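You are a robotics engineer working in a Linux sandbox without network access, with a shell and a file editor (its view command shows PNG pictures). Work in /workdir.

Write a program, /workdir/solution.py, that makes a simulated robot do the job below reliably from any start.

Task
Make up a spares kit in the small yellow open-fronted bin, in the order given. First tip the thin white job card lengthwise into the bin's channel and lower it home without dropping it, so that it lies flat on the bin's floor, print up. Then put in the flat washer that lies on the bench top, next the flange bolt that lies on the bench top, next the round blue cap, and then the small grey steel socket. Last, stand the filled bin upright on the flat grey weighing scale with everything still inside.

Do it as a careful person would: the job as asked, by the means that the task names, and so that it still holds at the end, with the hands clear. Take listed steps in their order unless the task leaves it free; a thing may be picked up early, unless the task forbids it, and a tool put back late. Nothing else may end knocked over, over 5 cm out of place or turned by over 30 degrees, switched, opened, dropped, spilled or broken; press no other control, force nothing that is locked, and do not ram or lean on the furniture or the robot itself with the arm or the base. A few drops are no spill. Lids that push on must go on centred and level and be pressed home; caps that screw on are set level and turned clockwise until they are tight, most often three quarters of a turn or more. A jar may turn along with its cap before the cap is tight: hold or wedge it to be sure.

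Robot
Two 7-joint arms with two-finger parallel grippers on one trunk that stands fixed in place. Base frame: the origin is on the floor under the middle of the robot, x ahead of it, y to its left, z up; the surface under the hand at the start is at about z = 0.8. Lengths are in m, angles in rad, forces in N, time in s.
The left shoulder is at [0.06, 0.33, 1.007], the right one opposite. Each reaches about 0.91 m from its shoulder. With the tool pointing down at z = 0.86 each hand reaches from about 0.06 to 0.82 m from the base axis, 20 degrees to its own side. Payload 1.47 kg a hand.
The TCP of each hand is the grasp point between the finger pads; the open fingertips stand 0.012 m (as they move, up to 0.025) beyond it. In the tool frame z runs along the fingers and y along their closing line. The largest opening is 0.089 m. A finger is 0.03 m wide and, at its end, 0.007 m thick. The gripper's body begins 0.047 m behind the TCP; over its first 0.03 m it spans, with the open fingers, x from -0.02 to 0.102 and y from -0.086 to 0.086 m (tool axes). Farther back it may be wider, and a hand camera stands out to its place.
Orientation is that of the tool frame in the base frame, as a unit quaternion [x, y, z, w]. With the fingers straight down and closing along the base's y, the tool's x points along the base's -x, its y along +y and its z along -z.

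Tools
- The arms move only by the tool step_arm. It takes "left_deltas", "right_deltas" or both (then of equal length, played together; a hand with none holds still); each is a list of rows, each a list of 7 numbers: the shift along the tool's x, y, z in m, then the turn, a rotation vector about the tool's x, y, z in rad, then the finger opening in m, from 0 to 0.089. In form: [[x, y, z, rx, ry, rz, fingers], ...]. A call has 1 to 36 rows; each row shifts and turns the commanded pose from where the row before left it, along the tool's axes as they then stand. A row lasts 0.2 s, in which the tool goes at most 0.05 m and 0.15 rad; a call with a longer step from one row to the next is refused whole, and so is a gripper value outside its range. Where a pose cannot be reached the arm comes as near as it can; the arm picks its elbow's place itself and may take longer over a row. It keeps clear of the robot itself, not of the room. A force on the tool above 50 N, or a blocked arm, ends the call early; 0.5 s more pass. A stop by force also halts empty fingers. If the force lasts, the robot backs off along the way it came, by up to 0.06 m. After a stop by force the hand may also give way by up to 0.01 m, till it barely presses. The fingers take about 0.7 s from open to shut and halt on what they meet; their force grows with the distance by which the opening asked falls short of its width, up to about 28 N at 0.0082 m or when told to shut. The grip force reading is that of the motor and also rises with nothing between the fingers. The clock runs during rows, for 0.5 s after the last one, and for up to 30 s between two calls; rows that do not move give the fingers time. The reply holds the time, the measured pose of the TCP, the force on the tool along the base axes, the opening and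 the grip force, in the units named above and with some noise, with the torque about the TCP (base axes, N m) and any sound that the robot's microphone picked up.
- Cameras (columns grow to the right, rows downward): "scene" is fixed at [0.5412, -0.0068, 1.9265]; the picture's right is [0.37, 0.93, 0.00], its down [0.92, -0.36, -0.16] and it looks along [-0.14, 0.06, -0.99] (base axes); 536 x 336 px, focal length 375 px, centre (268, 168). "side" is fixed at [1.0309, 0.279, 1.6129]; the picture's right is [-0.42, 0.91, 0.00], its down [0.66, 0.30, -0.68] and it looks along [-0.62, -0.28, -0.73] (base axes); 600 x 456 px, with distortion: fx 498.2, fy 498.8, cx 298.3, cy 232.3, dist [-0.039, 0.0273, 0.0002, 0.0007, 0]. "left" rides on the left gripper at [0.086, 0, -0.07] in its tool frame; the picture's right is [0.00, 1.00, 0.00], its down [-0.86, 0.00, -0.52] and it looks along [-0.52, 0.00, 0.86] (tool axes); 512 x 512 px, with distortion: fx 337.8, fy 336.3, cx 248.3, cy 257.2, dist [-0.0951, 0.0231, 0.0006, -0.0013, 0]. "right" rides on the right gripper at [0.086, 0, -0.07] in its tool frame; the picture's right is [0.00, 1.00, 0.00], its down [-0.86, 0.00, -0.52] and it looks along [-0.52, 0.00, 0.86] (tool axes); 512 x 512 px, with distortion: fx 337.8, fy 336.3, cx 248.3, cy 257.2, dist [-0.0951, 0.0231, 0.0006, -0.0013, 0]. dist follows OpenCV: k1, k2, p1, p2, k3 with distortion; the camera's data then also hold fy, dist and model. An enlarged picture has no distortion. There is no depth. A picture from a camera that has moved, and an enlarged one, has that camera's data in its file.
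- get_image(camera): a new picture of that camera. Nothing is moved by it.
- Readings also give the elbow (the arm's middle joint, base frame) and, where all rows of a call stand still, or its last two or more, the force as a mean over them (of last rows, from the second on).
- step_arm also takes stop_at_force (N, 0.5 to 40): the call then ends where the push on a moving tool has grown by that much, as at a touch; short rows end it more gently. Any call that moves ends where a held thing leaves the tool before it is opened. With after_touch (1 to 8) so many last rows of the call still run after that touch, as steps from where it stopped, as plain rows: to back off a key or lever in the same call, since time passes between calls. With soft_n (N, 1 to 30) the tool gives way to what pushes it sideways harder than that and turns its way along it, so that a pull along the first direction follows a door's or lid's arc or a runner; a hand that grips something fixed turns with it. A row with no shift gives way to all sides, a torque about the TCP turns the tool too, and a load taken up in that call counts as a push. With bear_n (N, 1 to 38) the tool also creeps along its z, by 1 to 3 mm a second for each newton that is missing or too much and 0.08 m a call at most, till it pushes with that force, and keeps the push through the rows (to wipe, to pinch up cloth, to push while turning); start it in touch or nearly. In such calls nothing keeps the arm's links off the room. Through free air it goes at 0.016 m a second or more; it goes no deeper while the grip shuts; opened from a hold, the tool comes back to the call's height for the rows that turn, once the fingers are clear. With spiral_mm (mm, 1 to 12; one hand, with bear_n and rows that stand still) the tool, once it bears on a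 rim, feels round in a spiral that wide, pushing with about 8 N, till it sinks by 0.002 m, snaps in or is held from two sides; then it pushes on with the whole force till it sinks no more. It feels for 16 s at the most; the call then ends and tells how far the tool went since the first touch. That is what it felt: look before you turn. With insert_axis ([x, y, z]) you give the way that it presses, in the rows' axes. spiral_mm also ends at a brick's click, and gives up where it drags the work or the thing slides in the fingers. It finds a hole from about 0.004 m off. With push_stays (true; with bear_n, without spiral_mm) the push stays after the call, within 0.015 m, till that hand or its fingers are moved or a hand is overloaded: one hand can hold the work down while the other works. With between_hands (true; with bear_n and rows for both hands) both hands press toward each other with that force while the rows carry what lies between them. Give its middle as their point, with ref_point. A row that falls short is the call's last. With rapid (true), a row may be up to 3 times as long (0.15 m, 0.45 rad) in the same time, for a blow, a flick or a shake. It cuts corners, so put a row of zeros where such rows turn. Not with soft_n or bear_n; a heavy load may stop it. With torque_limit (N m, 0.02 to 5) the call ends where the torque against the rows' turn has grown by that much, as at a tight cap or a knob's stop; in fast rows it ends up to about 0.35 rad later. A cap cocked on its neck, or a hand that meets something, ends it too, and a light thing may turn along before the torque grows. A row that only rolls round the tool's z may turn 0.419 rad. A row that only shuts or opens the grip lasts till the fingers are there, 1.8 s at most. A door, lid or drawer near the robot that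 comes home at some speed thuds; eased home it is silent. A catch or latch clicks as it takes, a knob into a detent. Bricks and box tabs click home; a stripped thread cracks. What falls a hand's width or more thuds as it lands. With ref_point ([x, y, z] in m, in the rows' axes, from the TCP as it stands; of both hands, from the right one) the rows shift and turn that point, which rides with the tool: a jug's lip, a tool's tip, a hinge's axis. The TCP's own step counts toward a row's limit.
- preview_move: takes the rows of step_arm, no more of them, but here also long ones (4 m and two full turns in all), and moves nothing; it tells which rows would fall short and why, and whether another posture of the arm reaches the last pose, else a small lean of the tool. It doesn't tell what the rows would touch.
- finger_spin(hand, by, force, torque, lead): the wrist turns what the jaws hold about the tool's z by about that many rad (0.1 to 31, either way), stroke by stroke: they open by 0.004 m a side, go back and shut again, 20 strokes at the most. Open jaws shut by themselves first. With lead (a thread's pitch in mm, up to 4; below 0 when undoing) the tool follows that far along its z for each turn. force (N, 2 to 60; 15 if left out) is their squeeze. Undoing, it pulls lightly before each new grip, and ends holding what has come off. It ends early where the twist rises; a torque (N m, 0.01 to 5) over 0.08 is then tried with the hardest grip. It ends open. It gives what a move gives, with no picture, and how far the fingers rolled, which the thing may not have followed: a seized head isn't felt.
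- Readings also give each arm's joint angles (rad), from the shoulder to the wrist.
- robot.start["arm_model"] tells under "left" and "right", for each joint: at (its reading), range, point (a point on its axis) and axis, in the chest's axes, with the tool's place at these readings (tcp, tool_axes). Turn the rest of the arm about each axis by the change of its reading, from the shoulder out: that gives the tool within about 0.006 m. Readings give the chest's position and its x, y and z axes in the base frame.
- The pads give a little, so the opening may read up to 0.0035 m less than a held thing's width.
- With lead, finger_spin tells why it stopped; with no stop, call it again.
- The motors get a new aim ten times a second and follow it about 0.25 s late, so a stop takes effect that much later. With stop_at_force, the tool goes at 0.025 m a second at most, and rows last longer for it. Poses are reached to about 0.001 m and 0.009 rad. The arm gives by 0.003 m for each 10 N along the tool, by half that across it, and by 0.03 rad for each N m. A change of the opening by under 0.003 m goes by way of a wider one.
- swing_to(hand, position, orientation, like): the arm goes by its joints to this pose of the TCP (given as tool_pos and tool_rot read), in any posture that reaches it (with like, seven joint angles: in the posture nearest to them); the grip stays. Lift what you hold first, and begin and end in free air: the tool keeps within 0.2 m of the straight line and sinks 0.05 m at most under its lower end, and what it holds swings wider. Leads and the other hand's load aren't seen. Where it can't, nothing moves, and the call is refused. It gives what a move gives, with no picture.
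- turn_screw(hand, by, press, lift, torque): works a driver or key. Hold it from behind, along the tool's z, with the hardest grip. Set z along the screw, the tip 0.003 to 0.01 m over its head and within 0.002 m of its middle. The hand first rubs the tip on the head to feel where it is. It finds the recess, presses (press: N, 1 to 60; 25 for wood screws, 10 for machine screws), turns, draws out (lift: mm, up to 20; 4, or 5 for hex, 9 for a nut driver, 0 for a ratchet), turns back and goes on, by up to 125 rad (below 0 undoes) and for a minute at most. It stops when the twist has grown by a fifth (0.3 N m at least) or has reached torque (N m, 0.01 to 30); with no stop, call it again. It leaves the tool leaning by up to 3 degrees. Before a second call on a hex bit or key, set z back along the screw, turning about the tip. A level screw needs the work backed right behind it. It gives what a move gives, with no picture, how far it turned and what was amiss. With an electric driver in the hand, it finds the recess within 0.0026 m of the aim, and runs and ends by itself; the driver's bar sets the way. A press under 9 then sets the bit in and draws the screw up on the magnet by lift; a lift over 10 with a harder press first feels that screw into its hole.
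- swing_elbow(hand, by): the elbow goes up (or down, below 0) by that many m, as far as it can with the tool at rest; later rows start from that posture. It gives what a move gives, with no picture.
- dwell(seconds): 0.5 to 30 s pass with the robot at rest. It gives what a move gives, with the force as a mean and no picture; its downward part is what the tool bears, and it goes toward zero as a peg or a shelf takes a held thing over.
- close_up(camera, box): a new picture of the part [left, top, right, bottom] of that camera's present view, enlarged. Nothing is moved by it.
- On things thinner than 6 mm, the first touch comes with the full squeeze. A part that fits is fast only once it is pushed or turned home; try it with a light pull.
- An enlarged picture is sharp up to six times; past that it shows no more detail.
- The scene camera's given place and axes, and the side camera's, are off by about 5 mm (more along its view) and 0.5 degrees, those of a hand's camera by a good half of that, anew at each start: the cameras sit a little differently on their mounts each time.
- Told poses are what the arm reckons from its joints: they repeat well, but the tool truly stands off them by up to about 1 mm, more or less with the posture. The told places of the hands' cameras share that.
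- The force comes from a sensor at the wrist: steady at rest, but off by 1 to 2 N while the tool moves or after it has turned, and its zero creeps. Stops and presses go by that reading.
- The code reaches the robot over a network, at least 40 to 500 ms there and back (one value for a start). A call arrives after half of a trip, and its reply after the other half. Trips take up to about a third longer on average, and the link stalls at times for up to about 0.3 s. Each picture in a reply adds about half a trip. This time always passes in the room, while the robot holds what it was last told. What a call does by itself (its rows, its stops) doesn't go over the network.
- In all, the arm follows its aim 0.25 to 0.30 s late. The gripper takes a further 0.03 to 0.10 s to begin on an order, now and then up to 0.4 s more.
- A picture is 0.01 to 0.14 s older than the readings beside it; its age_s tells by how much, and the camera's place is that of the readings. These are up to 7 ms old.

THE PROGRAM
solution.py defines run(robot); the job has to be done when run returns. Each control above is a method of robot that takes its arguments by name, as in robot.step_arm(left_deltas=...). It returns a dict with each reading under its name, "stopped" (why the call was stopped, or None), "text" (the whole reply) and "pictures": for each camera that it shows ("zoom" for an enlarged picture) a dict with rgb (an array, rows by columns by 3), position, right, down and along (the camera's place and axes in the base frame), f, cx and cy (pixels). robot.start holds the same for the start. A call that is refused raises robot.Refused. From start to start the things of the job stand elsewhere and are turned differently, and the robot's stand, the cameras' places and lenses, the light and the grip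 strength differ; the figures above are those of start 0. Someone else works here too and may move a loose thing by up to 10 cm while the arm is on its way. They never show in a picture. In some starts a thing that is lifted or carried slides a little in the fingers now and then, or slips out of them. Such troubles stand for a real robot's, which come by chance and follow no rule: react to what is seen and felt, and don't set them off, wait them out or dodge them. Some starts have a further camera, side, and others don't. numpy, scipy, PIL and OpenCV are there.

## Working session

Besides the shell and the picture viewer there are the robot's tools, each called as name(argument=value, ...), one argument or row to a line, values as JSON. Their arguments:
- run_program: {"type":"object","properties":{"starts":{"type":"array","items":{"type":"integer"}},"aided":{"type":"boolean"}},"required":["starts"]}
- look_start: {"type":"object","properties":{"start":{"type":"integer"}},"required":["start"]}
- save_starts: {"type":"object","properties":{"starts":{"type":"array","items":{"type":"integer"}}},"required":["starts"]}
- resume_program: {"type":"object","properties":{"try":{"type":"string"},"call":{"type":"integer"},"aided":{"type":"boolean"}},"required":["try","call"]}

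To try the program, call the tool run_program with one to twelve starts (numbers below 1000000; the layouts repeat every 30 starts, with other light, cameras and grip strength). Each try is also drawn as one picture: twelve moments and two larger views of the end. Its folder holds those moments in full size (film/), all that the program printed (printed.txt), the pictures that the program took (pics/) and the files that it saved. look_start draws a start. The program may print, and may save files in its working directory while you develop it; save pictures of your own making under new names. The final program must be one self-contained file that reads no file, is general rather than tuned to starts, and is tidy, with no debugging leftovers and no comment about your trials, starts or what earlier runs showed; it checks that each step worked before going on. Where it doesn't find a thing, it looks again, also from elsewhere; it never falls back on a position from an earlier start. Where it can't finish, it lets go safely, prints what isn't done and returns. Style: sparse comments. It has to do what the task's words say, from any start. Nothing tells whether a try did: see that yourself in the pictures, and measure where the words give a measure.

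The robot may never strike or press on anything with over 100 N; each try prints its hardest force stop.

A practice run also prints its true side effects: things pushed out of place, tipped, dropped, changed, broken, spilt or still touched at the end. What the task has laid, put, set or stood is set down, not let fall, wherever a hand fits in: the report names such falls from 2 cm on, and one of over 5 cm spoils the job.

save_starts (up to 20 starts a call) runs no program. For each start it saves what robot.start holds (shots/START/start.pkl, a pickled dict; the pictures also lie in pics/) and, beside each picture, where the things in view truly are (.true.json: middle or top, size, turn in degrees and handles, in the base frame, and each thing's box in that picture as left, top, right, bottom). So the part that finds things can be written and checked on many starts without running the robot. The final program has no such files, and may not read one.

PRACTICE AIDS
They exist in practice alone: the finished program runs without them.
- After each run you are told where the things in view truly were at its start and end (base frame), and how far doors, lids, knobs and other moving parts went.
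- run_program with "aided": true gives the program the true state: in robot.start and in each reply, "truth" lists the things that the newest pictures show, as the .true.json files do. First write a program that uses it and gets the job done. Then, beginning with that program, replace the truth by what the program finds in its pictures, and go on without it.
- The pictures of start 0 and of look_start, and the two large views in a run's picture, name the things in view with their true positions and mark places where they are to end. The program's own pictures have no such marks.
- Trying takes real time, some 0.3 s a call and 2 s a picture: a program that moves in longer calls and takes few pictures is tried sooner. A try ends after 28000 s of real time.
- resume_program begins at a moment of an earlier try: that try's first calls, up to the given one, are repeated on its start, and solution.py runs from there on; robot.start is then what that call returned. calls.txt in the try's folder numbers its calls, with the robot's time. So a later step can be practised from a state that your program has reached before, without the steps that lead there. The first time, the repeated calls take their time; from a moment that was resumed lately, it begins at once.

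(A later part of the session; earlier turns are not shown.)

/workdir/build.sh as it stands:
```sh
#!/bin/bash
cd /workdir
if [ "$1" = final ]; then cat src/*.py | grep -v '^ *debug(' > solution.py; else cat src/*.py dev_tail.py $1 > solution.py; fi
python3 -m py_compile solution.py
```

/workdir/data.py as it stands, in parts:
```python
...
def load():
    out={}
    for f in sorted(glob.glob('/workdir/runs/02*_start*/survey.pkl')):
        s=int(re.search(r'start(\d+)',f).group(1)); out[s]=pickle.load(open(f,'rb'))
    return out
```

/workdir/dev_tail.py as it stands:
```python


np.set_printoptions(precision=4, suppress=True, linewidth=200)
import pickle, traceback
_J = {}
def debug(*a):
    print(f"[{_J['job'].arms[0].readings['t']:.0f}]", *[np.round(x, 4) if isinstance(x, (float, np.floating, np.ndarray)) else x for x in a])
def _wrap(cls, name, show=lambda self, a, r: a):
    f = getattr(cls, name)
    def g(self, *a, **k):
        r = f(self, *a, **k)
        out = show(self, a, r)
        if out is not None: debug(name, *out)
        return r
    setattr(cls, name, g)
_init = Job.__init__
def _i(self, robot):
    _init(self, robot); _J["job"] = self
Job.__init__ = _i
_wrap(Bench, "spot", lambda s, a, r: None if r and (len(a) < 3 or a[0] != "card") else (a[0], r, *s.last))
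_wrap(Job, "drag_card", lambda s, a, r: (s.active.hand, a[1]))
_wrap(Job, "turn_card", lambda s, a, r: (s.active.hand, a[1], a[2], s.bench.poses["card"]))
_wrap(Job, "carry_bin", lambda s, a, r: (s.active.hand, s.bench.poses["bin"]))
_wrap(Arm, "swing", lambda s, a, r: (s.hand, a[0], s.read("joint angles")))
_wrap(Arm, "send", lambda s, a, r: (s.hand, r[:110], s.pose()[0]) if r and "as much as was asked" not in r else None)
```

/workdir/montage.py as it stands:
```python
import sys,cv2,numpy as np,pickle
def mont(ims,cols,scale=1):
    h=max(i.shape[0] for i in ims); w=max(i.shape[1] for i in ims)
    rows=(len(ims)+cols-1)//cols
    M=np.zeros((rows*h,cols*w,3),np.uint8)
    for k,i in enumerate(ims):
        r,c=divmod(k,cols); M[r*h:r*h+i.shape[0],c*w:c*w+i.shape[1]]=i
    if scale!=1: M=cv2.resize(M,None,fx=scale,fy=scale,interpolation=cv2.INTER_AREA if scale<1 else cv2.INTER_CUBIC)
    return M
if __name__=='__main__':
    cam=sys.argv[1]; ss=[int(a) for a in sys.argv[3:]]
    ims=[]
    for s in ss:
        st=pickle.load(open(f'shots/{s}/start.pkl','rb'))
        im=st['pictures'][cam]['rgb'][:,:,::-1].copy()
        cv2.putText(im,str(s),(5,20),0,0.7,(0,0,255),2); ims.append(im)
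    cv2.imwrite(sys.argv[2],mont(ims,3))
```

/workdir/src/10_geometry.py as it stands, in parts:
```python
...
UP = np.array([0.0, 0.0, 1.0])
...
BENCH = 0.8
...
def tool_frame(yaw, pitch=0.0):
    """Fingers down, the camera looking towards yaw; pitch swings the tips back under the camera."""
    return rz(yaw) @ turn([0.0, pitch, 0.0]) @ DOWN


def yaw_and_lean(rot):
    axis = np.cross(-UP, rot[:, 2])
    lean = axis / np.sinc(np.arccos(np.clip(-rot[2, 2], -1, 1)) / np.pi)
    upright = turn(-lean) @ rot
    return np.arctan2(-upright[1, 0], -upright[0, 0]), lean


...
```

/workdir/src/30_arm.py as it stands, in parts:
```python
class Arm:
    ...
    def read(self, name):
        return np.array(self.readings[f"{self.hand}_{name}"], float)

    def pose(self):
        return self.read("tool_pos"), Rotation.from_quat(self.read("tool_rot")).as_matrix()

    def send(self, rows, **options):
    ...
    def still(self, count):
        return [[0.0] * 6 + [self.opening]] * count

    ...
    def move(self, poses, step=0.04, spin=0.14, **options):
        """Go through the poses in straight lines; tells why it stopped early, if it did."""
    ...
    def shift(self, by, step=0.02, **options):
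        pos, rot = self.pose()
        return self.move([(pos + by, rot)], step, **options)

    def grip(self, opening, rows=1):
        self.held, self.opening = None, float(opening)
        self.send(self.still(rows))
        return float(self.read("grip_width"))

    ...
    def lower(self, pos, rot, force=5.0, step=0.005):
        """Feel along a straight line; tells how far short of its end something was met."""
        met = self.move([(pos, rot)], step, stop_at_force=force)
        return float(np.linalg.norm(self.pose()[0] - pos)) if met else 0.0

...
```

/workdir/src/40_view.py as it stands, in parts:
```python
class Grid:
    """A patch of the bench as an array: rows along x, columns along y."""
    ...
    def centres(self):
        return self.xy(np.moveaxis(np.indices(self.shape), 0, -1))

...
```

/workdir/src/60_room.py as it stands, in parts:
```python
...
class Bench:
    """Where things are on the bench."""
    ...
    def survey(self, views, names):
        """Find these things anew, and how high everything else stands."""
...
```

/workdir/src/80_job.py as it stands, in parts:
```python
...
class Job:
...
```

```bash
cd /workdir; cat src/70_plan.py
```

```text
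OVERHANG = 0.035
DRAG_OPENING, DRAG_STROKE = 0.03, 0.125
FENCE_OPENING, FENCE_PIVOT, FENCE_TURN = 0.043, 0.095, np.radians(48)
RAMP_OPENING = 0.07
CARD_FOOT = 0.018


def pinch_pose(card):
    """The tool across the card's near end, with the card pointing away from the camera."""
    ahead = np.concatenate([card[..., :2], wrap(card[..., 2:], np.pi)], -1)
    return place(ahead, [-CARD_L / 2 - 0.001, 0.0, 0.009]), tool_frame(ahead[..., 2])


def can_pinch(card, edge):
    pos, rot = pinch_pose(card)
    tips = rectangle((0.015, OPEN / 2 + 0.007)) @ rot.T + pos
    return tips[:, 0].max() < edge - 0.003 and card[0] > edge + 0.012


def turned(card, end, angle):
    """The card after it has swung round a pivot beyond one of its ends."""
    pivot = np.array([end * FENCE_PIVOT, 0.0, 0.0])
    return np.concatenate([place(card, pivot - rz(angle) @ pivot)[..., :2], card[..., 2:] + angle], -1)


def fence_pose(card, end, sense, flip=0):
    """The sides of both fingers against the card's long edge, away from the pivot."""
    pos = place(card, [-end * 0.033, end * sense * (CARD_W / 2 + 0.015), tip_reach(FENCE_OPENING)])
    return pos, tool_frame(card[..., 2] + np.pi / 2 + flip * np.pi)


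class CardPlanner:
    """Chooses drags and turns that bring the card end-on over the bench's edge."""

    def __init__(self, bench, arms):
        self.edge, self.arms, self.room = bench.edge, arms, bench.room(without=["card"])
        self.points = plate((CARD_L / 2, CARD_W / 2), 0.0)

    def lying(self, cards):
        return crowding(self.room(place(cards, self.points)).min(-1)) + 50 * ramp(cards[..., 0] - self.edge, 0.026, 0.0)

    def stretch(self, path):
        return np.min([arm.joints.stretch(path).max(0) for arm in self.arms], axis=0)

    def drag_cost(self, start, end):
        length = np.linalg.norm((end - start)[..., :2], axis=-1)
        path = np.linspace(*np.broadcast_arrays(start, end), 9)
        effort = 0.6 + 6 * length + self.lying(path[1:]).mean(0) * (0.5 + 10 * length) + self.stretch(path)
        return np.where(length > 0.004, effort, 0.0)

    def turn_cost(self, cards, end, angle):
        path = np.array([turned(cards, end, angle * t) for t in np.linspace(0, 1, 5)])
        poses = [fence_pose(path, end, np.sign(angle), flip) for flip in (0, 1)]
        hand = np.min([hand_crowding(self.room, *pose, FENCE_OPENING).max(0) for pose in poses], axis=0)
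        pos = poses[0][0]
        return (1.2 + abs(angle) + 2 * self.lying(path[1:]).mean(0) + hand + self.stretch(pos)
                + 50 * ramp(pos[..., 0].min(0) - self.edge, 0.04, 0.02))

    def next_move(self, card):
        """("drag", pose) or ("turn", end, angle): the first move of the best plan."""
        slant = wrap(card[2], np.pi)
        ways = rz(np.arange(8) * np.pi / 4)[:, :, 0]
        staged = card + np.vstack([np.zeros(3), *(ways * length for length in (0.03, 0.07, 0.12))])
        staging = self.drag_cost(card, staged)
        turnings = [[]] if abs(slant) < np.radians(11) else [
            [(end, angle / count) for end in ends]
            for angle in (-slant, np.copysign(np.pi, slant) - slant) for count in (1, 2, 3)
            if FENCE_TURN / 3 * (count - 1) <= abs(angle) / count <= FENCE_TURN
            for ends in itertools.product((1, -1), repeat=count)]
        goals = np.zeros((41, 3)) + [self.edge + CARD_L / 2 - OVERHANG, card[1], 0.0]
        goals[:, 1] += 0.02 * np.arange(-20, 21)
        goals[:, 2] = card[2] + sum(angle for _, angle in turnings[0])
        pos, rot = pinch_pose(goals)
        pinching = np.min([arm.joints.strain(pos, rot) for arm in self.arms], axis=0)
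        pinching += hand_crowding(self.room, pos, rot, OPEN) + self.lying(goals)
        keep = np.argsort(pinching + 6 * np.abs(goals[:, 1] - card[1]))[:16]
        goals, pinching = goals[keep], pinching[keep]
        best = (np.inf, None)
        for turning in turnings:
            cards, cost = staged, staging.copy()
            for end, angle in turning:
                cost += self.turn_cost(cards, end, angle)
                cards = turned(cards, end, angle)
            goals[:, 2] = cards[0, 2]
            cards, ends = np.broadcast_arrays(cards[:, None], goals)
            corners = np.concatenate([cards[..., :1], ends[..., 1:]], -1)
            for via in (cards, corners):
                total = cost[:, None] + self.drag_cost(cards, via) + self.drag_cost(via, ends) + pinching
                i, j = np.unravel_index(total.argmin(), total.shape)
                if total[i, j] < best[0]:
                    stop = staged[i] if i else via[i, j] if np.abs(via[i, j] - card).max() > 0.004 else ends[i, j]
                    best = total[i, j], ("turn", *turning[0]) if turning and not i else ("drag", stop.copy())
        return best[1]


def ramp_pose(bins, back, height, slope, reach, roll):
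    """The lower pad as a ramp in the bin's channel, its point `reach` from the tip
    lying `back` short of the back wall and `height` over the floor. Lengths in mm, slope in degrees."""
    slope = np.radians(slope)
    along, normal = np.array([0, np.cos(slope), -np.sin(slope)]), np.array([0, np.sin(slope), np.cos(slope)])
    contact = np.array([0.0, BIN_BACK - back / 1000, BIN_FLOOR + height / 1000])
    tcp = contact - along * (tip_reach(RAMP_OPENING) - reach / 1000) + normal * RAMP_OPENING / 2
    return place(bins, tcp), rz(bins[..., 2]) @ np.array([np.cross(roll * normal, along), roll * normal, along]).T


def ramp_steps(back, height):
    """From behind the raised end of the card, in under it, home, and down."""
    steps = [(back + 16, height - 1, 42, 15), (back, height - 1, 42, 15), (back - 10, 53, 42, 15)]
    for tilt, slope, reach in ((23.5, 42, 15), (22, 55, 18), (16, 68, 20), (10, 76, 18), (5, 80, 8.5)):
        steps.append((1000 * CARD_L * np.cos(np.radians(tilt)), 1000 * CARD_L * np.sin(np.radians(tilt)), slope, reach))
    return steps + [(130.5, 11, 80, 8.5)]


def ramp_cost(room, arm, bins, roll, steps=ramp_steps(179, 41)):
    poses = [ramp_pose(bins, *steps[i], roll) for i in (0, 3, -1)]
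    return (np.max([arm.joints.strain(*pose) for pose in poses], axis=0)
            + np.max([hand_crowding(room, *pose, RAMP_OPENING) for pose in poses], axis=0))


def leaning_card(foot):
    """The tilt of a card that rests on the lip with its far end on the floor at y = foot."""
    return np.arctan2(BIN_LIP - BIN_FLOOR, foot - BIN_FRONT)


def laying_pose(bins, grasp):
    """The tool pose that lays the card on the lip, given the card's place and axes in the tool frame."""
    axes = rz(np.pi / 2) @ turn([0.0, leaning_card(CARD_FOOT) + 0.012, 0.0])
    middle = np.array([0.0, CARD_FOOT, BIN_FLOOR + 0.001]) - axes[:, 0] * CARD_L / 2
    rot = axes @ grasp[1].T
    return place(bins, middle - rot @ grasp[0]), rz(bins[..., 2]) @ rot


CARD_GRASP = np.array([-CARD_L / 2 - 0.001, 0.0, 0.009]), DOWN.T
WALL_GRIPS = list(itertools.product((1, -1), (0, 1)))


def wall_pose(bins, side, flip, height=0.0):
    """The tool astride the middle of a side wall."""
    return place(bins, [side * 0.0465, 0.0, 0.072 + height]), tool_frame(bins[..., 2] + np.pi / 2 + flip * np.pi)


def carry_costs(room, arms, here, goals, height):
    """The cost of each way to hold the bin, for each goal."""
    costs = {}
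    for arm, (side, flip) in itertools.product(arms, WALL_GRIPS):
        ends = wall_pose(here, side, flip), wall_pose(goals, side, flip, height)
        costs[arm, side, flip] = sum(arm.joints.strain(*end) + hand_crowding(room, *end, 0.03) for end in ends)
    return costs


# Per part: its width, the fingertips' height over its base, its grip point along its own x, and where that goes in the bin.
GRIPS = {"washer": (0.027, 0.0, 0.0, (-0.020, -0.035)), "bolt": (0.010, 0.0015, -0.008, (0.005, 0.016)),
         "cap": (0.028, 0.004, 0.0, (0.020, -0.034)), "socket": (0.0185, 0.014, 0.0, (-0.021, -0.003))}


def pick_poses(name, pose):
    width, tips, along, _ = GRIPS[name]
    yaws = pose[2] + (np.array([0, np.pi]) if name == "bolt" else np.arange(24) * np.pi / 12)
    return np.tile(place(pose, [along, 0.0, tips + tip_reach(width)]), (len(yaws), 1)), tool_frame(yaws)


def drop_pose(name, bins, flip):
    width, tips, _, spot = GRIPS[name]
    return place(bins, [*spot, BIN_FLOOR + tips + tip_reach(width)]), tool_frame(bins[..., 2] + flip * np.pi)
```

```bash
cd /workdir; cat src/80_job.py
```

```text
# Camera places and directions from which each hand surveys its side of the bench.
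SURVEY = {"right": [(0.47, 0.08, 1.22, -90), (0.45, -0.12, 1.24, -90), (0.42, -0.32, 1.24, -90),
                    (0.30, -0.2, 1.2, -20), (0.62, -0.1, 1.2, 180)],
          "left": [(0.45, 0.44, 1.22, 90), (0.66, 0.45, 1.2, 180), (0.64, 0.15, 1.2, 180),
                   (0.47, 0.22, 1.22, 90), (0.47, 0.0, 1.22, 90), (0.30, 0.25, 1.2, 20)]}


class Job:
    def __init__(self, robot):
        readings = dict(robot.start)
        self.arms = [Arm(robot, readings, hand) for hand in HANDS]
        self.active = self.bench = None
        self.waiting = ["card", *PARTS]

    def park(self, arm):
        pos, rot = np.array([0.25, arm.side * 0.62, 1.12]), tool_frame(arm.side * 2.4)
        if not arm.is_at(pos, rot):
            arm.rise(CLEAR + 0.08)
            arm.travel(pos, rot, 1.1)

    def use(self, arm):
        """Only one hand is over the bench at a time."""
        if arm is not self.active:
            self.park(self.arms[1 - self.arms.index(arm)])
            self.active = arm
        return arm

    def survey(self, names, offset=0.0):
        views = []
        for arm in self.arms[::-1]:
            self.use(arm).rise()
            arm.grip(OPEN)
            for x, y, z, yaw in SURVEY[arm.hand]:
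                rot = tool_frame(np.radians(yaw) + 6 * offset, 0.3)
                arm.travel(np.array([x, y + offset, z]) - rot @ CAMERA, rot, 1.05)
                views.append(arm.look())
        if self.bench is None:
            calibrate(views, find_edge(views))
            self.bench = Bench(views)
        self.bench.survey(views, names)

    def find_all(self):
        names = ["bin", "scale", *self.waiting]
        for offset in (0.0, 0.06, -0.06):
            self.survey(names, offset)
            missing = [name for name in names if name not in self.bench.poses]
            if not missing:
                return
        raise Failed("can't find the " + " or the ".join(missing))

    def look_at(self, point, distance, arms=None, unlike=()):
        """A picture of a point from the handiest side that differs from the views `unlike`."""
        yaws, pitch = np.arange(16) * np.pi / 8, 0.2
        rot = tool_frame(yaws, pitch)
        pos = point - rot @ (CAMERA + np.array([-0.42, 0.0, 0.91]) * distance)
        pos[:, 2] = np.maximum(pos[:, 2], BENCH + 0.125)
        room, options = self.bench.room(), []
        for arm in arms or self.arms:
            cost = arm.joints.strain(pos, rot) + hand_crowding(room, pos, rot, OPEN) + 1.5 * (arm is not self.active)
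            cost += 0.15 * np.abs(arm.joints.natural(pos, rot)[0][:, 6] - arm.read("joint angles")[6])
            for view in unlike:
                cost += 3 * ramp(rot[:, :, 1] @ view.axes[:, 0], -0.2, 1.0)
            options.append((cost.min(), arm, cost.argmin()))
        _, arm, i = min(options, key=lambda o: o[0])
        self.use(arm).travel(pos[i], rot[i], pos[i, 2] if np.linalg.norm(arm.pose()[0] - pos[i]) < 0.1 else CLEAR)
        self.last_view = arm.look()
        return self.last_view

    def locate(self, name, arms=None):
        """The thing's pose, once a new picture bears out the one before."""
        bench, views = self.bench, []
        distance = {"card": 0.27, "bin": 0.3, "scale": 0.36}.get(name, 0.21)
        for _ in range(6):
            if name not in bench.poses:
                self.find_all()
            last = bench.poses[name]
            views.append(self.look_at(at(last, 0.0), distance, arms, views[-1:]))
            if bench.spot(name, views[-1:], last, 0.006 if name in PARTS else 0.025):
                return bench.poses[name]
            if not bench.spot(name, views[-1:], last):
                for _ in range(2):
                    views.append(self.look_at(at(last, 0.0), 0.36, arms, views[-1:]))
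                if not bench.spot(name, views[-3:], last, 0.18):
                    del bench.poses[name]
        raise Failed(f"can't tell where the {name} is")

    def attempt(self, step, *arguments):
        for _ in range(6):
            try:
                return step(*arguments)
            except Retry as trouble:
                reason = trouble
                print(f"Trying again: {trouble}.")
                self.let_go()
        raise Failed(reason)

    def let_go(self):
        """Set down what the hand holds, and lift it clear."""
        arm = self.active
        if arm.held:
            pos, rot = arm.pose()
            arm.lower(at(pos, 0.01), rot, 4.0)
            arm.grip(min(arm.read("grip_width") + 0.016, OPEN))
        arm.rise()

    def descend(self, arm, pos, rot, opening, short=0.0):
        """Come down to a pose from above, ready to stop if something is in the way."""
        self.use(arm).rise(min(CLEAR, pos[2] + 0.1))
        if abs(arm.opening - opening) > 0.001:
            arm.grip(opening)
        above = pos + UP * max(BENCH + 0.125 - pos[2], 0.06)
        arm.travel(above, rot, above[2] if np.linalg.norm(arm.pose()[0] - above) < 0.1 else CLEAR)
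        if arm.lower(pos + UP * short, rot) > 0.003:
            raise Retry("something is in the hand's way")

    def slide(self, arm, path, rot, opening, force):
        """Press down at the first pose and keep pressing along the others."""
        self.descend(arm, path[0], rot[0], opening, 0.004)
        arm.lower(path[0] - UP * 0.004, rot[0], 2.0, 0.001)
        sunk = arm.pose()[0][2] - path[0][2]
        rows = arm.rows([(p + UP * sunk, r) for p, r in zip(path[1:], rot[1:])], 1.0, 1.0)
        arm.send(arm.still(4) + rows, bear_n=force)
        arm.shift(UP * 0.02, 0.005)
        arm.rise(BENCH + 0.125)

    def drag_card(self, card, goal):
        by = (goal - card) * [1, 1, 0]
        by /= np.ceil(np.linalg.norm(by) / DRAG_STROKE)
        path = at(card, tip_reach(DRAG_OPENING)) + np.outer(np.linspace(-0.03, 0.97, int(np.linalg.norm(by) / 0.004) + 2), by)
        skews = np.arange(12) * np.pi / 6
        rots = tool_frame(np.arctan2(by[1], by[0]) + skews)
        ends = np.broadcast_to(path[[0, len(path) // 2, -1], None], (3, 12, 3))
        crowd = hand_crowding(self.bench.room(without=["card"]), ends, rots, DRAG_OPENING).max(0) + np.abs(np.sin(skews))
        costs = [arm.joints.strain(ends, rots).max(0) + crowd + (arm is not self.active) for arm in self.arms]
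        a, i = np.unravel_index(np.argmin(costs), (2, 12))
        self.slide(self.arms[a], path, [rots[i]] * len(path), DRAG_OPENING, 9)
        self.bench.poses["card"] = card + 0.92 * by

    def turn_card(self, card, end, angle):
        sense = np.sign(angle)
        cards = np.array([turned(card, end, a) for a in np.linspace(-0.045 * sense, angle, int(abs(angle) / 0.03) + 4)])
        room, options = self.bench.room(without=["card"]), []
        for arm, flip in itertools.product(self.arms, (0, 1)):
            pos, rot = fence_pose(cards, end, sense, flip)
            cost = arm.joints.strain(pos, rot).max() + hand_crowding(room, pos, rot, FENCE_OPENING).max()
            options.append((cost + (arm is not self.active), arm, pos, rot))
        _, arm, pos, rot = min(options, key=lambda o: o[0])
        self.slide(arm, pos, rot, FENCE_OPENING, 3)
        self.bench.poses["card"] = cards[-1]

    def card_to_edge(self):
        """Slide the card until its end stands out over the bench's edge; gives the hand that can take it."""
        for _ in range(20):
            card = self.locate("card")
            strains = [arm.joints.strain(*pinch_pose(card)) for arm in self.arms]
            if can_pinch(card, self.bench.edge) and min(strains) < 3:
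                return self.arms[np.argmin(strains)]
            kind, *move = CardPlanner(self.bench, self.arms).next_move(card)
            (self.drag_card if kind == "drag" else self.turn_card)(card, *move)
        raise Failed("the card won't come to the bench's edge")

    def carry_bin(self, goals, extra, height):
        """Carry the bin by a side wall to the best of these poses, keeping it as low as the way allows."""
        here, room = self.bench.poses["bin"], self.bench.room(without=["bin"])
        costs = carry_costs(room, self.arms, here, goals, height)
        arm, side, flip = way = min(costs, key=lambda k: (costs[k] + extra).min() + 0.5 * (k[0] is not self.active))
        goal = goals[(costs[way] + extra).argmin()]
        self.descend(arm, *wall_pose(here, side, flip), 0.03)
        if not 0.002 < arm.grip(0.0, 2) < 0.008:
            arm.grip(0.03)
            raise Retry("the fingers missed the bin's wall")
        arm.held = 0.0015
        grasp, frame = arm.pose()
        points = (place(here, plate(BIN_HALF + 0.005, 0.0)) - grasp) @ frame
        pos, rot = wall_pose(goal, side, flip, height)
        for lift in (0.01, 0.022, 0.033, 0.045, 0.07, 0.11):
            route = arm.route(pos + UP * 0.01, rot, grasp[2] + lift)
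            if lift > height + 0.008 and min(room(points @ r.T + p - UP * 0.004).min() for p, r in route[:-1]) > 0.006:
                break
        arm.shift(UP * lift, 0.006)
        self.bench.poses["bin"] = goal
        arm.travel(pos + UP * (lift - height), rot, grasp[2] + lift)
        arm.lower(pos - UP * 0.012, rot, 4.5, 0.002)
        arm.grip(0.03, 2)
        arm.rise(CLEAR + height)

    def make_way(self, need, now):
        """Leave the bin where it is if the step costs little there (`now`), else move it to where `need` is least."""
        bench = self.bench
        if now < 2.5:
            return
        here, room = self.locate("bin"), bench.room(without=["bin"])
        steps = np.arange(-10, 11) * 0.03
        goals = here + np.array(list(itertools.product(steps, steps, wrap(np.arange(24) * np.pi / 12))))
        footprint = place(goals, plate(BIN_HALF + 0.005, 0.0))
        cost = (crowding(room(footprint).min(1) - 0.006) + 20 * ramp(footprint[..., 0].min(1) - bench.edge, 0.02, 0.0)
                + 3 * np.linalg.norm((goals - here)[:, :2], axis=1) + 0.15 * np.abs(goals[:, 2] - here[2]))
        for name in {"scale", *self.waiting} - {"card"}:
            served = [arm.joints.stretch(goals) + arm.joints.stretch(bench.poses[name]) for arm in self.arms]
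            cost += np.minimum(np.min(served, axis=0), 1.0)
            if name in PARTS:
                cost += 0.7 * ramp(np.linalg.norm(footprint[..., :2] - bench.poses[name][:2], axis=-1).min(1), 0.07, 0.02)
        keep = np.argsort(cost)[:1200]
        goals, cost = goals[keep], cost[keep] + need(goals[keep])
        keep = np.argsort(cost)[:150]
        goals, cost = goals[keep], cost[keep]
        if (cost + np.min(list(carry_costs(room, self.arms, here, goals, 0.0).values()), axis=0)).min() < now + 1:
            self.carry_bin(goals, cost, 0.0)
            self.locate("bin")

    def measure_grasp(self, arm, grasp):
        """The held card's place and axes in the tool frame, from a new picture."""
        view, (pos, rot) = arm.look(), arm.pose()
        corners = CARD_CORNERS - [0, 0, 0]

        def pieces(values):
            return (corners @ (grasp[1] @ turn(values[3:])).T + grasp[0] + values[:3]) @ rot.T + pos

        values, share = fit_outline([view], paper, pieces, np.zeros(6), (40, 20, 10, 5, 3), 60)
        if share < 0.6:
            raise Retry("the card isn't held as it should be")
        return (grasp[0] + values[:3], grasp[1] @ turn(values[3:])), view, pieces(values)

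    def lay_card(self):
        """Take the card by its end and lay it into the bin, the far end on the floor and the near end on the lip."""
        bench = self.bench
        arm = self.card_to_edge()
        room = bench.room(without=["bin", "card"])

        def need(bins):
            pos, rot = laying_pose(bins, CARD_GRASP)
            ramps = [ramp_cost(room, a, bins, roll) for a in self.arms for roll in (1, -1)]
            return arm.joints.strain(pos, rot) + hand_crowding(room, pos, rot, OPEN) + np.min(ramps, axis=0)

        before = bench.poses["bin"]
        self.make_way(need, need(before))
        if bench.poses["bin"] is not before and self.card_to_edge() is not arm:
            raise Retry("the card has moved")
        self.descend(arm, *pinch_pose(bench.poses["card"]), OPEN)
        if abs(arm.grip(CARD_W - 0.01, 4) - CARD_W) > 0.004:
            arm.grip(OPEN)
            raise Retry("the fingers missed the card")
        arm.held = CARD_W - 0.006
        arm.shift(UP * 0.012, 0.004)
        pos, rot = arm.pose()
        arm.travel(np.array([bench.edge + 0.1, pos[1], CLEAR]), rot)
        grasp, _, _ = self.measure_grasp(arm, CARD_GRASP)
        pos, rot = laying_pose(bench.poses["bin"], grasp)
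        arm.travel(pos + UP * 0.11, rot, CLEAR + 0.01)
        grasp, view, card = self.measure_grasp(arm, grasp)
        view.valid *= 1 - cv2.dilate(view.cover(card), disc(3))
        pose, share = fit_bin([view], bench.poses["bin"], reaches=(10, 5, 3))
        debug("bin from lay hover", pose, share, grasp[0], rotvec(DOWN @ grasp[1]))
        pos, rot = laying_pose(bench.poses["bin"], grasp)
        arm.move([(pos + UP * 0.1, rot)])
        if arm.lower(pos, rot, 3.0, 0.003) > 0.006:
            raise Retry("something is in the card's way")
        arm.grip(OPEN, 2)
        arm.shift(rz(bench.poses["bin"][2]) @ [0.0, -0.025, 0.01], 0.007)
        arm.rise()

    def card_in_bin(self):
        """The y of the card's far end in the bin and the card's tilt, or None if it isn't there."""
        pose = self.locate("bin")
        view = self.last_view

        def pieces(values):
            x, foot, yaw, tilt = values
            axes = rz(np.pi / 2 + yaw) @ turn([0.0, tilt, 0.0])
            return place(pose, (CARD_CORNERS - [CARD_L / 2, 0, 0]) @ axes.T + [x, foot, BIN_FLOOR])

        guesses = [(0, foot, 0, leaning_card(foot)) for foot in (CARD_FOOT - 0.02, CARD_FOOT, CARD_FOOT + 0.02)]
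        fits = [fit_outline([view], paper, pieces, guess, (16, 8, 3), 5) for guess in guesses + [(0, 0.07, 0, 0)]]
        values, share = max(fits, key=lambda f: f[1])
        debug("card in bin", values, share)
        return (values[1], values[3]) if share > 0.6 else None

    def lower_card(self, foot, tilt):
        """Slip a fingertip under the card's raised end, push the card home and let the end down along the pad."""
        pose, room = self.bench.poses["bin"], self.bench.room(without=["bin", "card"])
        steps = ramp_steps(1000 * (BIN_BACK - foot + CARD_L * np.cos(tilt)), 1000 * CARD_L * np.sin(tilt))
        arm, roll = min(itertools.product(self.arms, (1, -1)),
                        key=lambda way: ramp_cost(room, way[0], pose, way[1], steps) + 0.5 * (way[0] is not self.active))
        path = [ramp_pose(pose, *step, roll) for step in steps]
        self.descend(arm, *path[0], RAMP_OPENING)
        arm.move(path[1:], 0.003, 0.04, stop_at_force=8.0)
        arm.shift(UP * 0.015, 0.003)
        arm.rise()

    def put_card(self):
        bench = self.bench
        for _ in range(4):
            state = None if "card" in bench.poses else self.card_in_bin()
            if state is None:
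                if "card" not in bench.poses:
                    self.find_all()
                self.lay_card()
                del bench.poses["card"]
            elif state[1] > 0.06:
                self.lower_card(*state)
            else:
                return self.waiting.remove("card")
        raise Failed("the card doesn't lie flat in the bin")

    def pick_costs(self, name, room, bins):
        """Per hand: the cost of each grasp, and of each way round in the bin."""
        pos, rot = pick_poses(name, self.bench.poses[name])
        crowd = hand_crowding(room, pos, rot, GRIPS[name][0] + 0.015)
        return {arm: (arm.joints.strain(pos, rot) + crowd,
                      np.array([arm.joints.strain(*drop_pose(name, bins, flip)) for flip in (0, 1)])) for arm in self.arms}

    def put_part(self, name):
        bench = self.bench
        width, tips, _, _ = GRIPS[name]

        def least(room, bins):
            return np.min([pick.min() + drop.min(0) for pick, drop in self.pick_costs(name, room, bins).values()], axis=0)

        def need(bins):
            gap = np.array([bench.distance("bin", bench.poses[name], pose) for pose in bins])
            return least(bench.room(without=[name, "bin"]), bins) + 5 * ramp(gap, 0.075, 0.03)

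        before = None
        while before is not bench.poses["bin"]:
            self.locate(name)
            moved_once, before = before is not None, bench.poses["bin"]
            if not moved_once:
                self.make_way(need, least(bench.room(without=[name]), before))
        pos, rot = pick_poses(name, bench.poses[name])
        options = []
        for arm, (pick, drop) in self.pick_costs(name, bench.room(without=[name]), bench.poses["bin"]).items():
            twist = np.abs(arm.joints.natural(pos, rot)[0][:, 6] - arm.read("joint angles")[6])
            cost = pick + (drop if name == "bolt" else drop.min()) + (arm is not self.active) + 0.1 * twist
            i = cost.argmin()
            options.append((cost[i], arm, i, i if name == "bolt" else drop.argmin()))
        _, arm, i, flip = min(options, key=lambda o: o[0])
        self.descend(arm, pos[i], rot[i], width + 0.015, 0.004 * (tips < 0.003))
        if tips < 0.003:
            arm.lower(pos[i] - UP * 0.006, rot[i], 2.0, 0.001)
            arm.shift(UP * (tips + tip_reach(width) - tip_reach(arm.opening) + 0.0004))
        held = arm.grip(width - 0.009, 3)
        debug(name, "held", held)
        if not -0.004 < held - width < (0.011 if name == "bolt" else 0.004):
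            arm.grip(width + 0.015)
            raise Retry(f"the fingers missed the {name}")
        arm.held = width - 0.006
        arm.shift(UP * 0.01, 0.004)
        pose = self.locate("bin", [arm])
        pos, rot = drop_pose(name, pose, flip)
        self.descend(arm, pos, rot, arm.opening, 0.012)
        arm.lower(pos - UP * 0.012, rot, 2.0, 0.0015)
        debug(name, "set at", arm.pose()[0][2] - pos[2])
        arm.shift(UP * 0.0007)
        arm.grip(arm.read("grip_width") + 0.008, 2)
        arm.shift(UP * 0.02, 0.006)
        arm.rise(BENCH + 0.125)
        self.waiting.remove(name)
        del bench.poses[name]

    def weigh(self):
        bench = self.bench
        scale = self.locate("scale")
        # Turned like this, the bin keeps off the tare button, whichever end that is at.
        goals = scale + np.outer(np.radians([-13, 167, 90, 270]), UP)
        extra = np.array([0.0, 0.0, 3.0, 3.0])
        room = bench.room(without=["bin"])

        def need(bins):
            return np.min([arm.joints.strain(*wall_pose(bins, *grip)) + (arm.joints.strain(*wall_pose(goals, *grip, SCALE_TOP)) + extra).min()
                           for arm in self.arms for grip in WALL_GRIPS], axis=0)

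        self.make_way(need, need(bench.poses["bin"]))
        self.locate("bin")
        self.carry_bin(goals, extra + 0.1 * np.abs(wrap(goals[:, 2] - bench.poses["bin"][2])), SCALE_TOP)


def run(robot):
    job = Job(robot)
    steps = [("the card", job.put_card), *((f"the {name}", job.put_part, name) for name in PARTS), ("weighing the bin", job.weigh)]
    try:
        job.attempt(job.find_all)
        while steps:
            job.attempt(*steps[0][1:])
            steps.pop(0)
    except (Failed, robot.Refused) as trouble:
        print(f"Stopped: {trouble}. Not done: " + ", ".join(step[0] for step in steps) + ".")
        job.let_go()
```

```bash
cd /workdir; ./build.sh; tail -5 solution.py; cat lib.py; cat m.py
```

```text
_wrap(Job, "drag_card", lambda s, a, r: (s.active.hand, a[1]))
_wrap(Job, "turn_card", lambda s, a, r: (s.active.hand, a[1], a[2], s.bench.poses["card"]))
_wrap(Job, "carry_bin", lambda s, a, r: (s.active.hand, s.bench.poses["bin"]))
_wrap(Arm, "swing", lambda s, a, r: (s.hand, a[0], s.read("joint angles")))
_wrap(Arm, "send", lambda s, a, r: (s.hand, r[:110], s.pose()[0]) if r and "as much as was asked" not in r else None)
import glob
exec(compile("".join(open(f).read() for f in sorted(glob.glob('/workdir/src/*.py'))),'solution','exec'))
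from data import load
from montage import mont
def views_of(d,tag=None,mounts=None):
    return [View(v['pic'],mounts[v['hand']],v['pose'],v['opening']) for v in d['data'] if tag is None or v['tag']==tag]
def rgb(v): return np.clip(np.exp(v.log)-12,0,255).astype(np.uint8)[:,:,::-1].copy()
import sys,cv2
from montage import mont
out,cols,scale=sys.argv[1],int(sys.argv[2]),float(sys.argv[3])
ims=[]
for f in sys.argv[4:]:
    im=cv2.imread(f); cv2.putText(im,f.split('/')[-1][:-4],(5,20),0,0.6,(0,0,255),2); ims.append(im)
cv2.imwrite(out,mont(ims,cols,scale))
```

run_program(
  starts=[49,51],
)

```text
start 49: the program ran to its end; ended at 413 s after 172 calls; force stops 0; side effects: none; picture: runs/021_start49/film.png
truly, at the start (base frame, m): job card middle [0.405, 0.049, 0.8], turned -165.0 degrees; small bolt bin top [0.547, -0.074, 0.804], turned -174.0 degrees; washer middle [0.516, 0.132, 0.801], turned 51.0 degrees; flange bolt middle [0.374, -0.236, 0.808], turned 165.0 degrees; new breather cap middle [0.475, 0.282, 0.808], turned 34.0 degrees; socket middle [0.526, 0.069, 0.814], turned -74.0 degrees; small bolt bin middle [0.547, -0.072, 0.837], turned -174.0 degrees; bench scale middle [0.532, -0.313, 0.809], turned 4.0 degrees; bench scale tare button middle [0.593, -0.395, 0.819], slid to -0.0 (shut 0.0, open 0.002); rubber stamp middle [0.666, -0.35, 0.839], turned -90.0 degrees; sponge middle [0.7, -0.05, 0.816]; main battery pack middle [0.72, -0.51, 1.112], turned -90.0 degrees; cordless pulse nutrunner middle [0.72, -0.51, 0.979], turned -90.0 degrees
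truly, at the end (base frame, m): job card middle [0.547, -0.086, 0.804], turned 96.0 degrees; small bolt bin top [0.547, -0.075, 0.804], turned -174.0 degrees; washer middle [0.503, 0.138, 0.801], turned 60.0 degrees; flange bolt middle [0.374, -0.236, 0.808], turned 165.0 degrees; new breather cap middle [0.475, 0.282, 0.808], turned 34.0 degrees; socket middle [0.526, 0.069, 0.814], turned -74.0 degrees; small bolt bin middle [0.547, -0.073, 0.837], turned -174.0 degrees; bench scale middle [0.532, -0.313, 0.809], turned 4.0 degrees; left bench drawer middle [0.494, 0.25, 0.675], slid to 0.0 (shut 0.0, open 0.38); sponge middle [0.7, -0.05, 0.816]; front right nut middle [0.834, 0.228, 0.929], turned -90.0 degrees; bronze bush middle [0.82, 0.1, 0.815], turned -90.0 degrees; bronze bush middle [0.828, 0.045, 0.815], turned -90.0 degrees; old breather cap middle [0.848, 0.32, 0.94], turned -90.0 degrees; bronze bush middle [0.836, -0.01, 0.815], turned -90.0 degrees; front left nut middle [0.834, 0.412, 0.929], turned -90.0 degrees
truly, parts that move: bench scale tare button slides from 0 (shut) to 2 (open) mm: -0 at the start, -0 to -0 on the way, -0 at the end; left bench drawer slides from 0 (shut) to 380 (open) mm: 0 at the start, 0 to 0 on the way, 0 at the end
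[66] spot card True [0.4054 0.0495 0.2647] 0.8916
[85] turn_card left 1 -0.2647 [0.4021 0.0744 0.    ]
[88] spot card True [0.3999 0.0758 0.1055] 0.9267
[108] drag_card left [0.3305 0.0758 0.1055]
[110] spot card True [0.359  0.0755 0.0965] 0.5346
[126] drag_card left [0.3305 0.0755 0.0965]
[128] spot card False [0.3108 0.0722 0.1051] 0.4969
[128] spot card False [0.3108 0.0722 0.1051] 0.4989
[139] spot card True [0.3106 0.0723 0.1036] 0.5151
[144] spot card False [0.3098 0.0722 0.1042] 0.4781
[144] spot card False [0.3098 0.0722 0.1042] 0.486
[155] spot card True [0.3101 0.0723 0.1043] 0.5034
[160] spot card True [0.311  0.0724 0.1042] 0.5068
[185] drag_card left [0.431  0.0724 0.1042]
[188] spot card True [0.4249 0.0732 0.1159] 0.8885
[210] drag_card left [0.3305 0.0932 0.1159]
[213] spot card False [0.3516 0.1222 1.2883] 0.0
[213] spot card True [0.3488 0.1526 0.1068] 0.6245
[218] spot card True [0.3338 0.1516 0.1068] 0.6662
[250] bin from lay hover [ 0.547  -0.0746  3.2442] 0.7447 [-0.0638  0.0002  0.0069] [-0.0049  0.0022 -0.001 ]
[265] card in bin [-0.0007  0.015   0.007   0.3471] 1.0
[307] swing left [ 0.5481 -0.0747  1.04  ] [ 0.571  0.672  0.087  0.894  0.147  1.607 -1.714]
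[308] card in bin [-0.0006  0.0759  0.0004  0.0026] 0.8043
[325] washer held 0.0176
Trying again: the fingers missed the washer.
[342] send left stopped in row 1 (left hand): the held thing left the tool; the commanded pose is now the measured one [0.5154 0.1329 0.8283]
[342] washer held 0.0176
Trying again: the fingers missed the washer.
[358] washer held 0.0176
Trying again: the fingers missed the washer.
[375] washer held 0.0176
Trying again: the fingers missed the washer.
[393] send left stopped in row 1 (left hand): the held thing left the tool; the commanded pose is now the measured one [0.508  0.136  0.8284]
[393] washer held 0.0176
Trying again: the fingers missed the washer.
[410] washer held 0.0176
Trying again: the fingers missed the washer.
Stopped: the fingers missed the washer. Not done: the washer, the bolt, the cap, the socket, weighing the bin.

start 51: the program ran to its end; ended at 357 s after 138 calls; force stops 0; side effects: none; picture: runs/021_start51/film.png
truly, at the start (base frame, m): job card middle [0.488, 0.501, 0.8], turned -158.0 degrees; small bolt bin top [0.507, 0.156, 0.804], turned 41.0 degrees; washer middle [0.457, 0.354, 0.801], turned -39.0 degrees; flange bolt middle [0.359, 0.102, 0.808], turned -134.0 degrees; new breather cap middle [0.34, 0.214, 0.808], turned -131.0 degrees; socket middle [0.649, 0.383, 0.814], turned 26.0 degrees; small bolt bin middle [0.508, 0.154, 0.837], turned 41.0 degrees; bench scale middle [0.401, -0.092, 0.809], turned -42.0 degrees; bench scale tare button middle [0.384, -0.193, 0.819], slid to -0.0 (shut 0.0, open 0.002); rubber stamp middle [0.63, -0.178, 0.839], turned -90.0 degrees
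truly, at the end (base frame, m): job card middle [0.5, 0.167, 0.804], turned -49.0 degrees; small bolt bin top [0.506, 0.157, 0.804], turned 41.0 degrees; washer middle [0.466, 0.351, 0.801], turned -45.0 degrees; flange bolt middle [0.359, 0.102, 0.808], turned -134.0 degrees; new breather cap middle [0.34, 0.214, 0.808], turned -131.0 degrees; socket middle [0.649, 0.383, 0.814], turned 26.0 degrees; small bolt bin middle [0.507, 0.156, 0.837], turned 41.0 degrees; bench scale middle [0.401, -0.092, 0.809], turned -42.0 degrees; left bench drawer middle [0.494, 0.3, 0.675], slid to 0.0 (shut 0.0, open 0.38); front right nut middle [0.834, 0.278, 0.929], turned -90.0 degrees; old breather cap middle [0.848, 0.37, 0.94], turned -90.0 degrees; front left nut middle [0.834, 0.462, 0.929], turned -90.0 degrees; bronze bush middle [0.82, 0.15, 0.815], turned -90.0 degrees; sponge middle [0.7, 0.0, 0.816]
truly, parts that move: bench scale tare button slides from 0 (shut) to 2 (open) mm: -0 at the start, -0 to -0 on the way, -0 at the end; left bench drawer slides from 0 (shut) to 380 (open) mm: 0 at the start, 0 to 0 on the way, 0 at the end
[74] spot card True [0.4875 0.4998 0.3824] 0.9004
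[95] turn_card left 1 -0.3824 [ 0.4806  0.5353 -0.    ]
[98] spot card True [ 0.4843  0.5346 -0.004 ] 0.8928
[120] drag_card left [ 0.3305  0.5546 -0.004 ]
[123] spot card True [ 0.4173  0.5451 -0.0018] 0.8775
[142] drag_card left [ 0.3305  0.5451 -0.0018]
[145] spot card True [0.3401 0.547  0.0013] 0.6903
[174] bin from lay hover [0.5069 0.1541 0.7273] 0.8333 [-0.0651  0.0014  0.0074] [-0.0016 -0.0019  0.0053]
[190] card in bin [0.0003 0.0175 0.0005 0.3319] 1.0
[227] card in bin [ 0.0001  0.0728 -0.0286 -0.0941] 0.7865
[254] washer held 0.0179
Trying again: the fingers missed the washer.
[274] washer held 0.0179
Trying again: the fingers missed the washer.
[294] washer held 0.0179
Trying again: the fingers missed the washer.
[314] washer held 0.0179
Trying again: the fingers missed the washer.
[334] washer held 0.0176
Trying again: the fingers missed the washer.
[353] send left stopped in row 3 (left hand): the held thing left the tool; the commanded pose is now the measured one [0.4598 0.3511 0.8277]
[353] washer held 0.0176
Trying again: the fingers missed the washer.
Stopped: the fingers missed the washer. Not done: the washer, the bolt, the cap, the socket, weighing the bin.
```

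View /workdir/runs/021_start49/film.png

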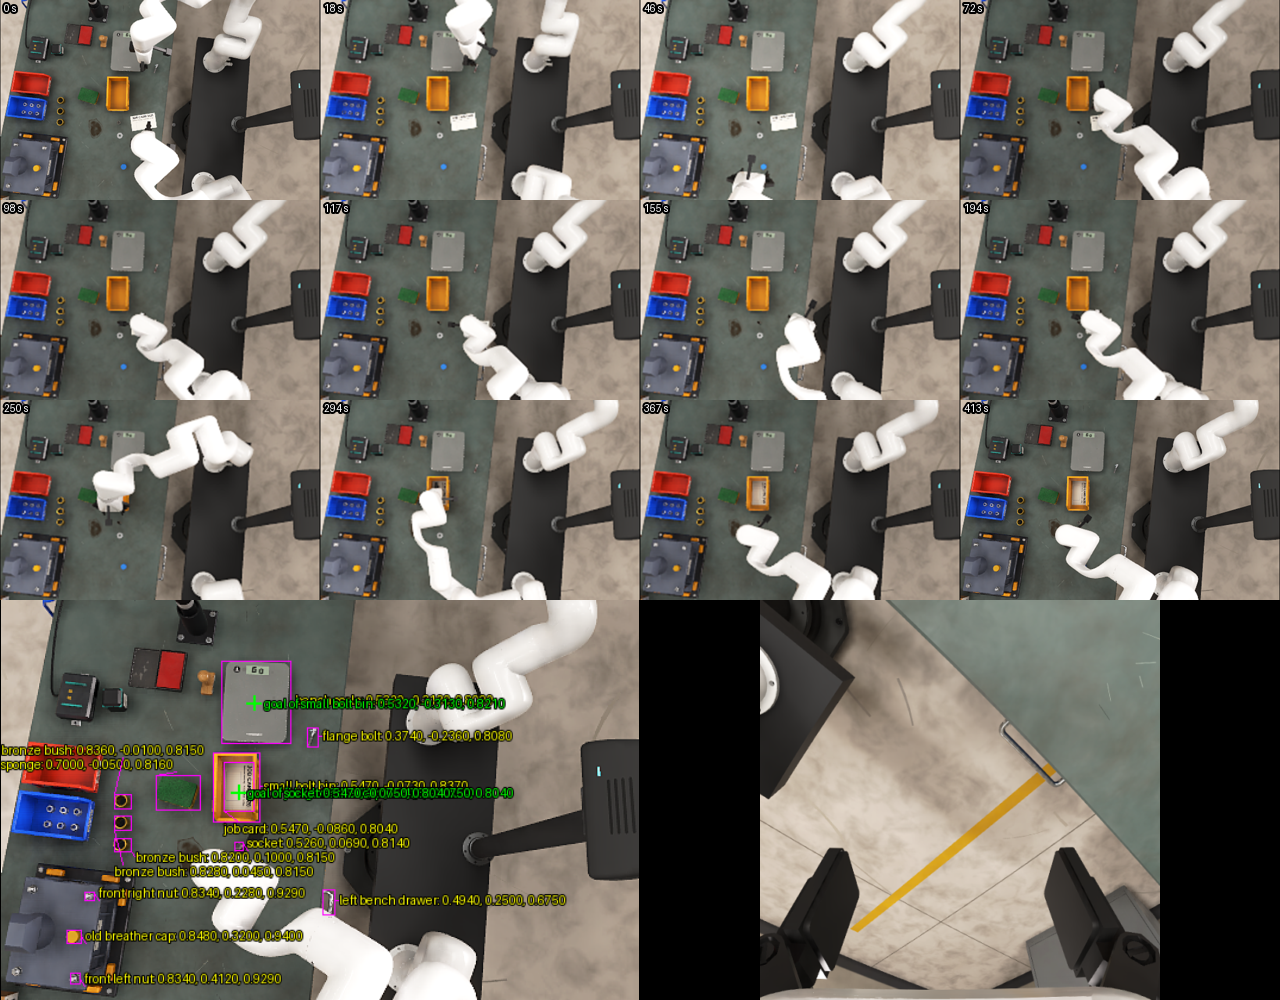

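```bash
cd /workdir; ls runs/021_start49 runs/021_start49/pics | head -80; tail -60 runs/021_start49/calls.txt | cut -c1-200
```

```text
runs/021_start49:
calls.txt
film
film.png
pics
printed.txt
solution.py

runs/021_start49/pics:
000_left.json
000_left.png
000_right.json
000_right.png
000_scene.json
000_scene.png
000_side.json
000_side.png
005_right.json
005_right.png
008_right.json
008_right.png
010_right.json
010_right.png
013_right.json
013_right.png
016_right.json
016_right.png
021_left.json
021_left.png
024_left.json
024_left.png
026_left.json
026_left.png
029_left.json
029_left.png
031_left.json
031_left.png
034_left.json
034_left.png
037_left.json
037_left.png
049_left.json
049_left.png
061_left.json
061_left.png
072_left.json
072_left.png
075_left.json
075_left.png
077_left.json
077_left.png
080_left.json
080_left.png
082_left.json
082_left.png
085_left.json
085_left.png
087_left.json
087_left.png
097_left.json
097_left.png
107_left.json
107_left.png
110_left.json
110_left.png
119_right.json
119_right.png
122_right.json
122_right.png
130_right.json
130_right.png
148_left.json
148_left.png
151_left.json
151_left.png
162_left.json
162_left.png
172_left.json
172_left.png
181_left.json
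113 302.4 s step_arm
114 303.3 s step_arm
115 307.0 s swing_to
116 308.5 s step_arm
117 308.6 s get_image
118 311.7 s step_arm
119 311.9 s get_image
120 313.9 s step_arm
121 315.6 s step_arm
122 320.3 s step_arm
123 322.2 s step_arm
124 323.1 s step_arm
125 324.7 s step_arm
126 326.2 s step_arm
127 328.3 s step_arm
128 330.3 s step_arm
129 330.4 s get_image
130 332.8 s step_arm
131 337.5 s step_arm
132 339.4 s step_arm
133 340.3 s step_arm
134 341.7 s step_arm
135 343.0 s step_arm
136 345.1 s step_arm
137 347.1 s step_arm
138 347.2 s get_image
139 349.6 s step_arm
140 354.3 s step_arm
141 356.2 s step_arm
142 357.1 s step_arm
143 358.5 s step_arm
144 360.0 s step_arm
145 362.1 s step_arm
146 364.0 s step_arm
147 364.2 s get_image
148 366.6 s step_arm
149 371.2 s step_arm
150 373.1 s step_arm
151 373.9 s step_arm
152 375.4 s step_arm
153 376.9 s step_arm
154 379.0 s step_arm
155 381.0 s step_arm
156 381.1 s get_image
157 383.7 s step_arm
158 388.4 s step_arm
159 390.4 s step_arm
160 391.3 s step_arm
161 392.7 s step_arm
162 393.8 s step_arm
163 395.9 s step_arm
164 397.9 s step_arm
165 398.0 s get_image
166 400.6 s step_arm
167 405.3 s step_arm
168 407.2 s step_arm
169 408.1 s step_arm
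170 409.8 s step_arm
171 411.3 s step_arm
172 413.4 s step_arm
```

```bash
cd /workdir; cat >> dev_tail.py <<'EOF'

class _Proxy:
    def __init__(self, robot, calls=0):
        self._r, self.calls, self.start, self.Refused = robot, calls, dict(robot.start), robot.Refused
    def __getattr__(self, name):
        f = getattr(self._r, name)
        def g(**k):
            self.calls += 1
            return f(**k)
        return g
def _state(job):
    r = job.arms[0].robot
    b = job.bench
    return dict(start={k: r.start[k] for k in ("arm_model", "chest axes", "chest position")}, waiting=list(job.waiting),
                arms=[(a.opening, a.held, a.mount.copy()) for a in job.arms], active=job.active and job.active.hand,
                bench=b and dict(edge=b.edge, poses=dict(b.poses), clutter=b.clutter.astype(np.float16)), calls=r.calls,
                extra={k: v for k, v in job.__dict__.items() if k not in ("arms", "active", "bench", "waiting", "last_view")})
def _restore(robot, path):
    s = pickle.load(open(path, "rb"))
    r = _Proxy(robot, s["calls"]); r.start.update(s["start"])
    job = Job(r)
    for a, (o, h, m) in zip(job.arms, s["arms"]):
        a.opening, a.held, a.mount = o, h, m
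        if a.hand == s["active"]: job.active = a
    job.waiting = s["waiting"]; job.__dict__.update(s["extra"])
    b = job.bench = Bench.__new__(Bench)
    b.grid = Grid((0.05, -0.8), (1.0, 0.9), 0.002); b.cells = b.grid.centres()
    b.edge, b.poses, b.clutter = s["bench"]["edge"], s["bench"]["poses"], s["bench"]["clutter"].astype(np.float32)
    return job
def _checkpoint(name):
    f = getattr(Job, name)
    def g(self, *a, **k):
        s = _state(self)
        pickle.dump(s, open(f"state{s['calls']}.pkl", "wb"))
        debug("@", s["calls"], name, *[x for x in a if isinstance(x, str)])
        return f(self, *a, **k)
    setattr(Job, name, g)
for _n in ("put_card", "put_part", "weigh"): _checkpoint(_n)
_run = run
def run(robot):
    _run(_Proxy(robot))
EOF
cat > x1.py <<'EOF'

def run(robot):
    r = _Proxy(robot)
    s0 = pickle.load(open("/workdir/shots/49/start.pkl", "rb")) if os.path.exists("/workdir/shots/49/start.pkl") else pickle.load(open("/workdir/runs/020_start49/survey.pkl", "rb"))["start"]
    r.start.update({k: s0[k] for k in ("arm_model", "chest axes", "chest position")})
    job = Job(r); arm = job.active = job.arms[0]
    def truth():
        t = r.get_image(camera="left")["truth"]
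        return [x for x in t if x["name"] == "washer"][0]
    def show(tag):
        print(tag, np.round(arm.pose()[0], 4), np.round(arm.read("contact_force"), 1), arm.read("grip_width"), arm.read("grip_force"))
    rot = tool_frame(yaw_and_lean(arm.pose()[1])[0])
    for variant in ("stay", "bear2", "bear4", "narrow"):
        t = truth(); print(variant, t)
        p = np.array(t["middle"]); p[2] = BENCH + 0.0252
        arm.grip(0.035 if variant == "narrow" else 0.042)
        arm.move([(p + UP * 0.08, rot)]); arm.move([(p + UP * 0.004, rot)], 0.01); show("above")
        arm.lower(p - UP * 0.006, rot, 2.0, 0.001); show("touch")
        if variant.startswith("bear"):
            arm.send(arm.still(4), bear_n=float(variant[-1])); show("bear")
            arm.opening = 0.018
            arm.send(arm.still(4), bear_n=float(variant[-1]))
        else:
            arm.grip(0.018, 3)
        show("shut")
        print(arm.shift(UP * 0.01, 0.004)); show("lift")
        print(truth())
        arm.shift(-UP * 0.009, 0.003)
        arm.grip(0.042, 2); arm.shift(UP * 0.08)
import os
EOF
ls shots | head -50 | tr '\n' ' '; ./build.sh x1.py
```

```text
0 1 10 11 12 13 14 15 16 17 18 19 2 20 21 22 23 24 25 26 27 28 29 3 4 5 6 7 8 9 
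```

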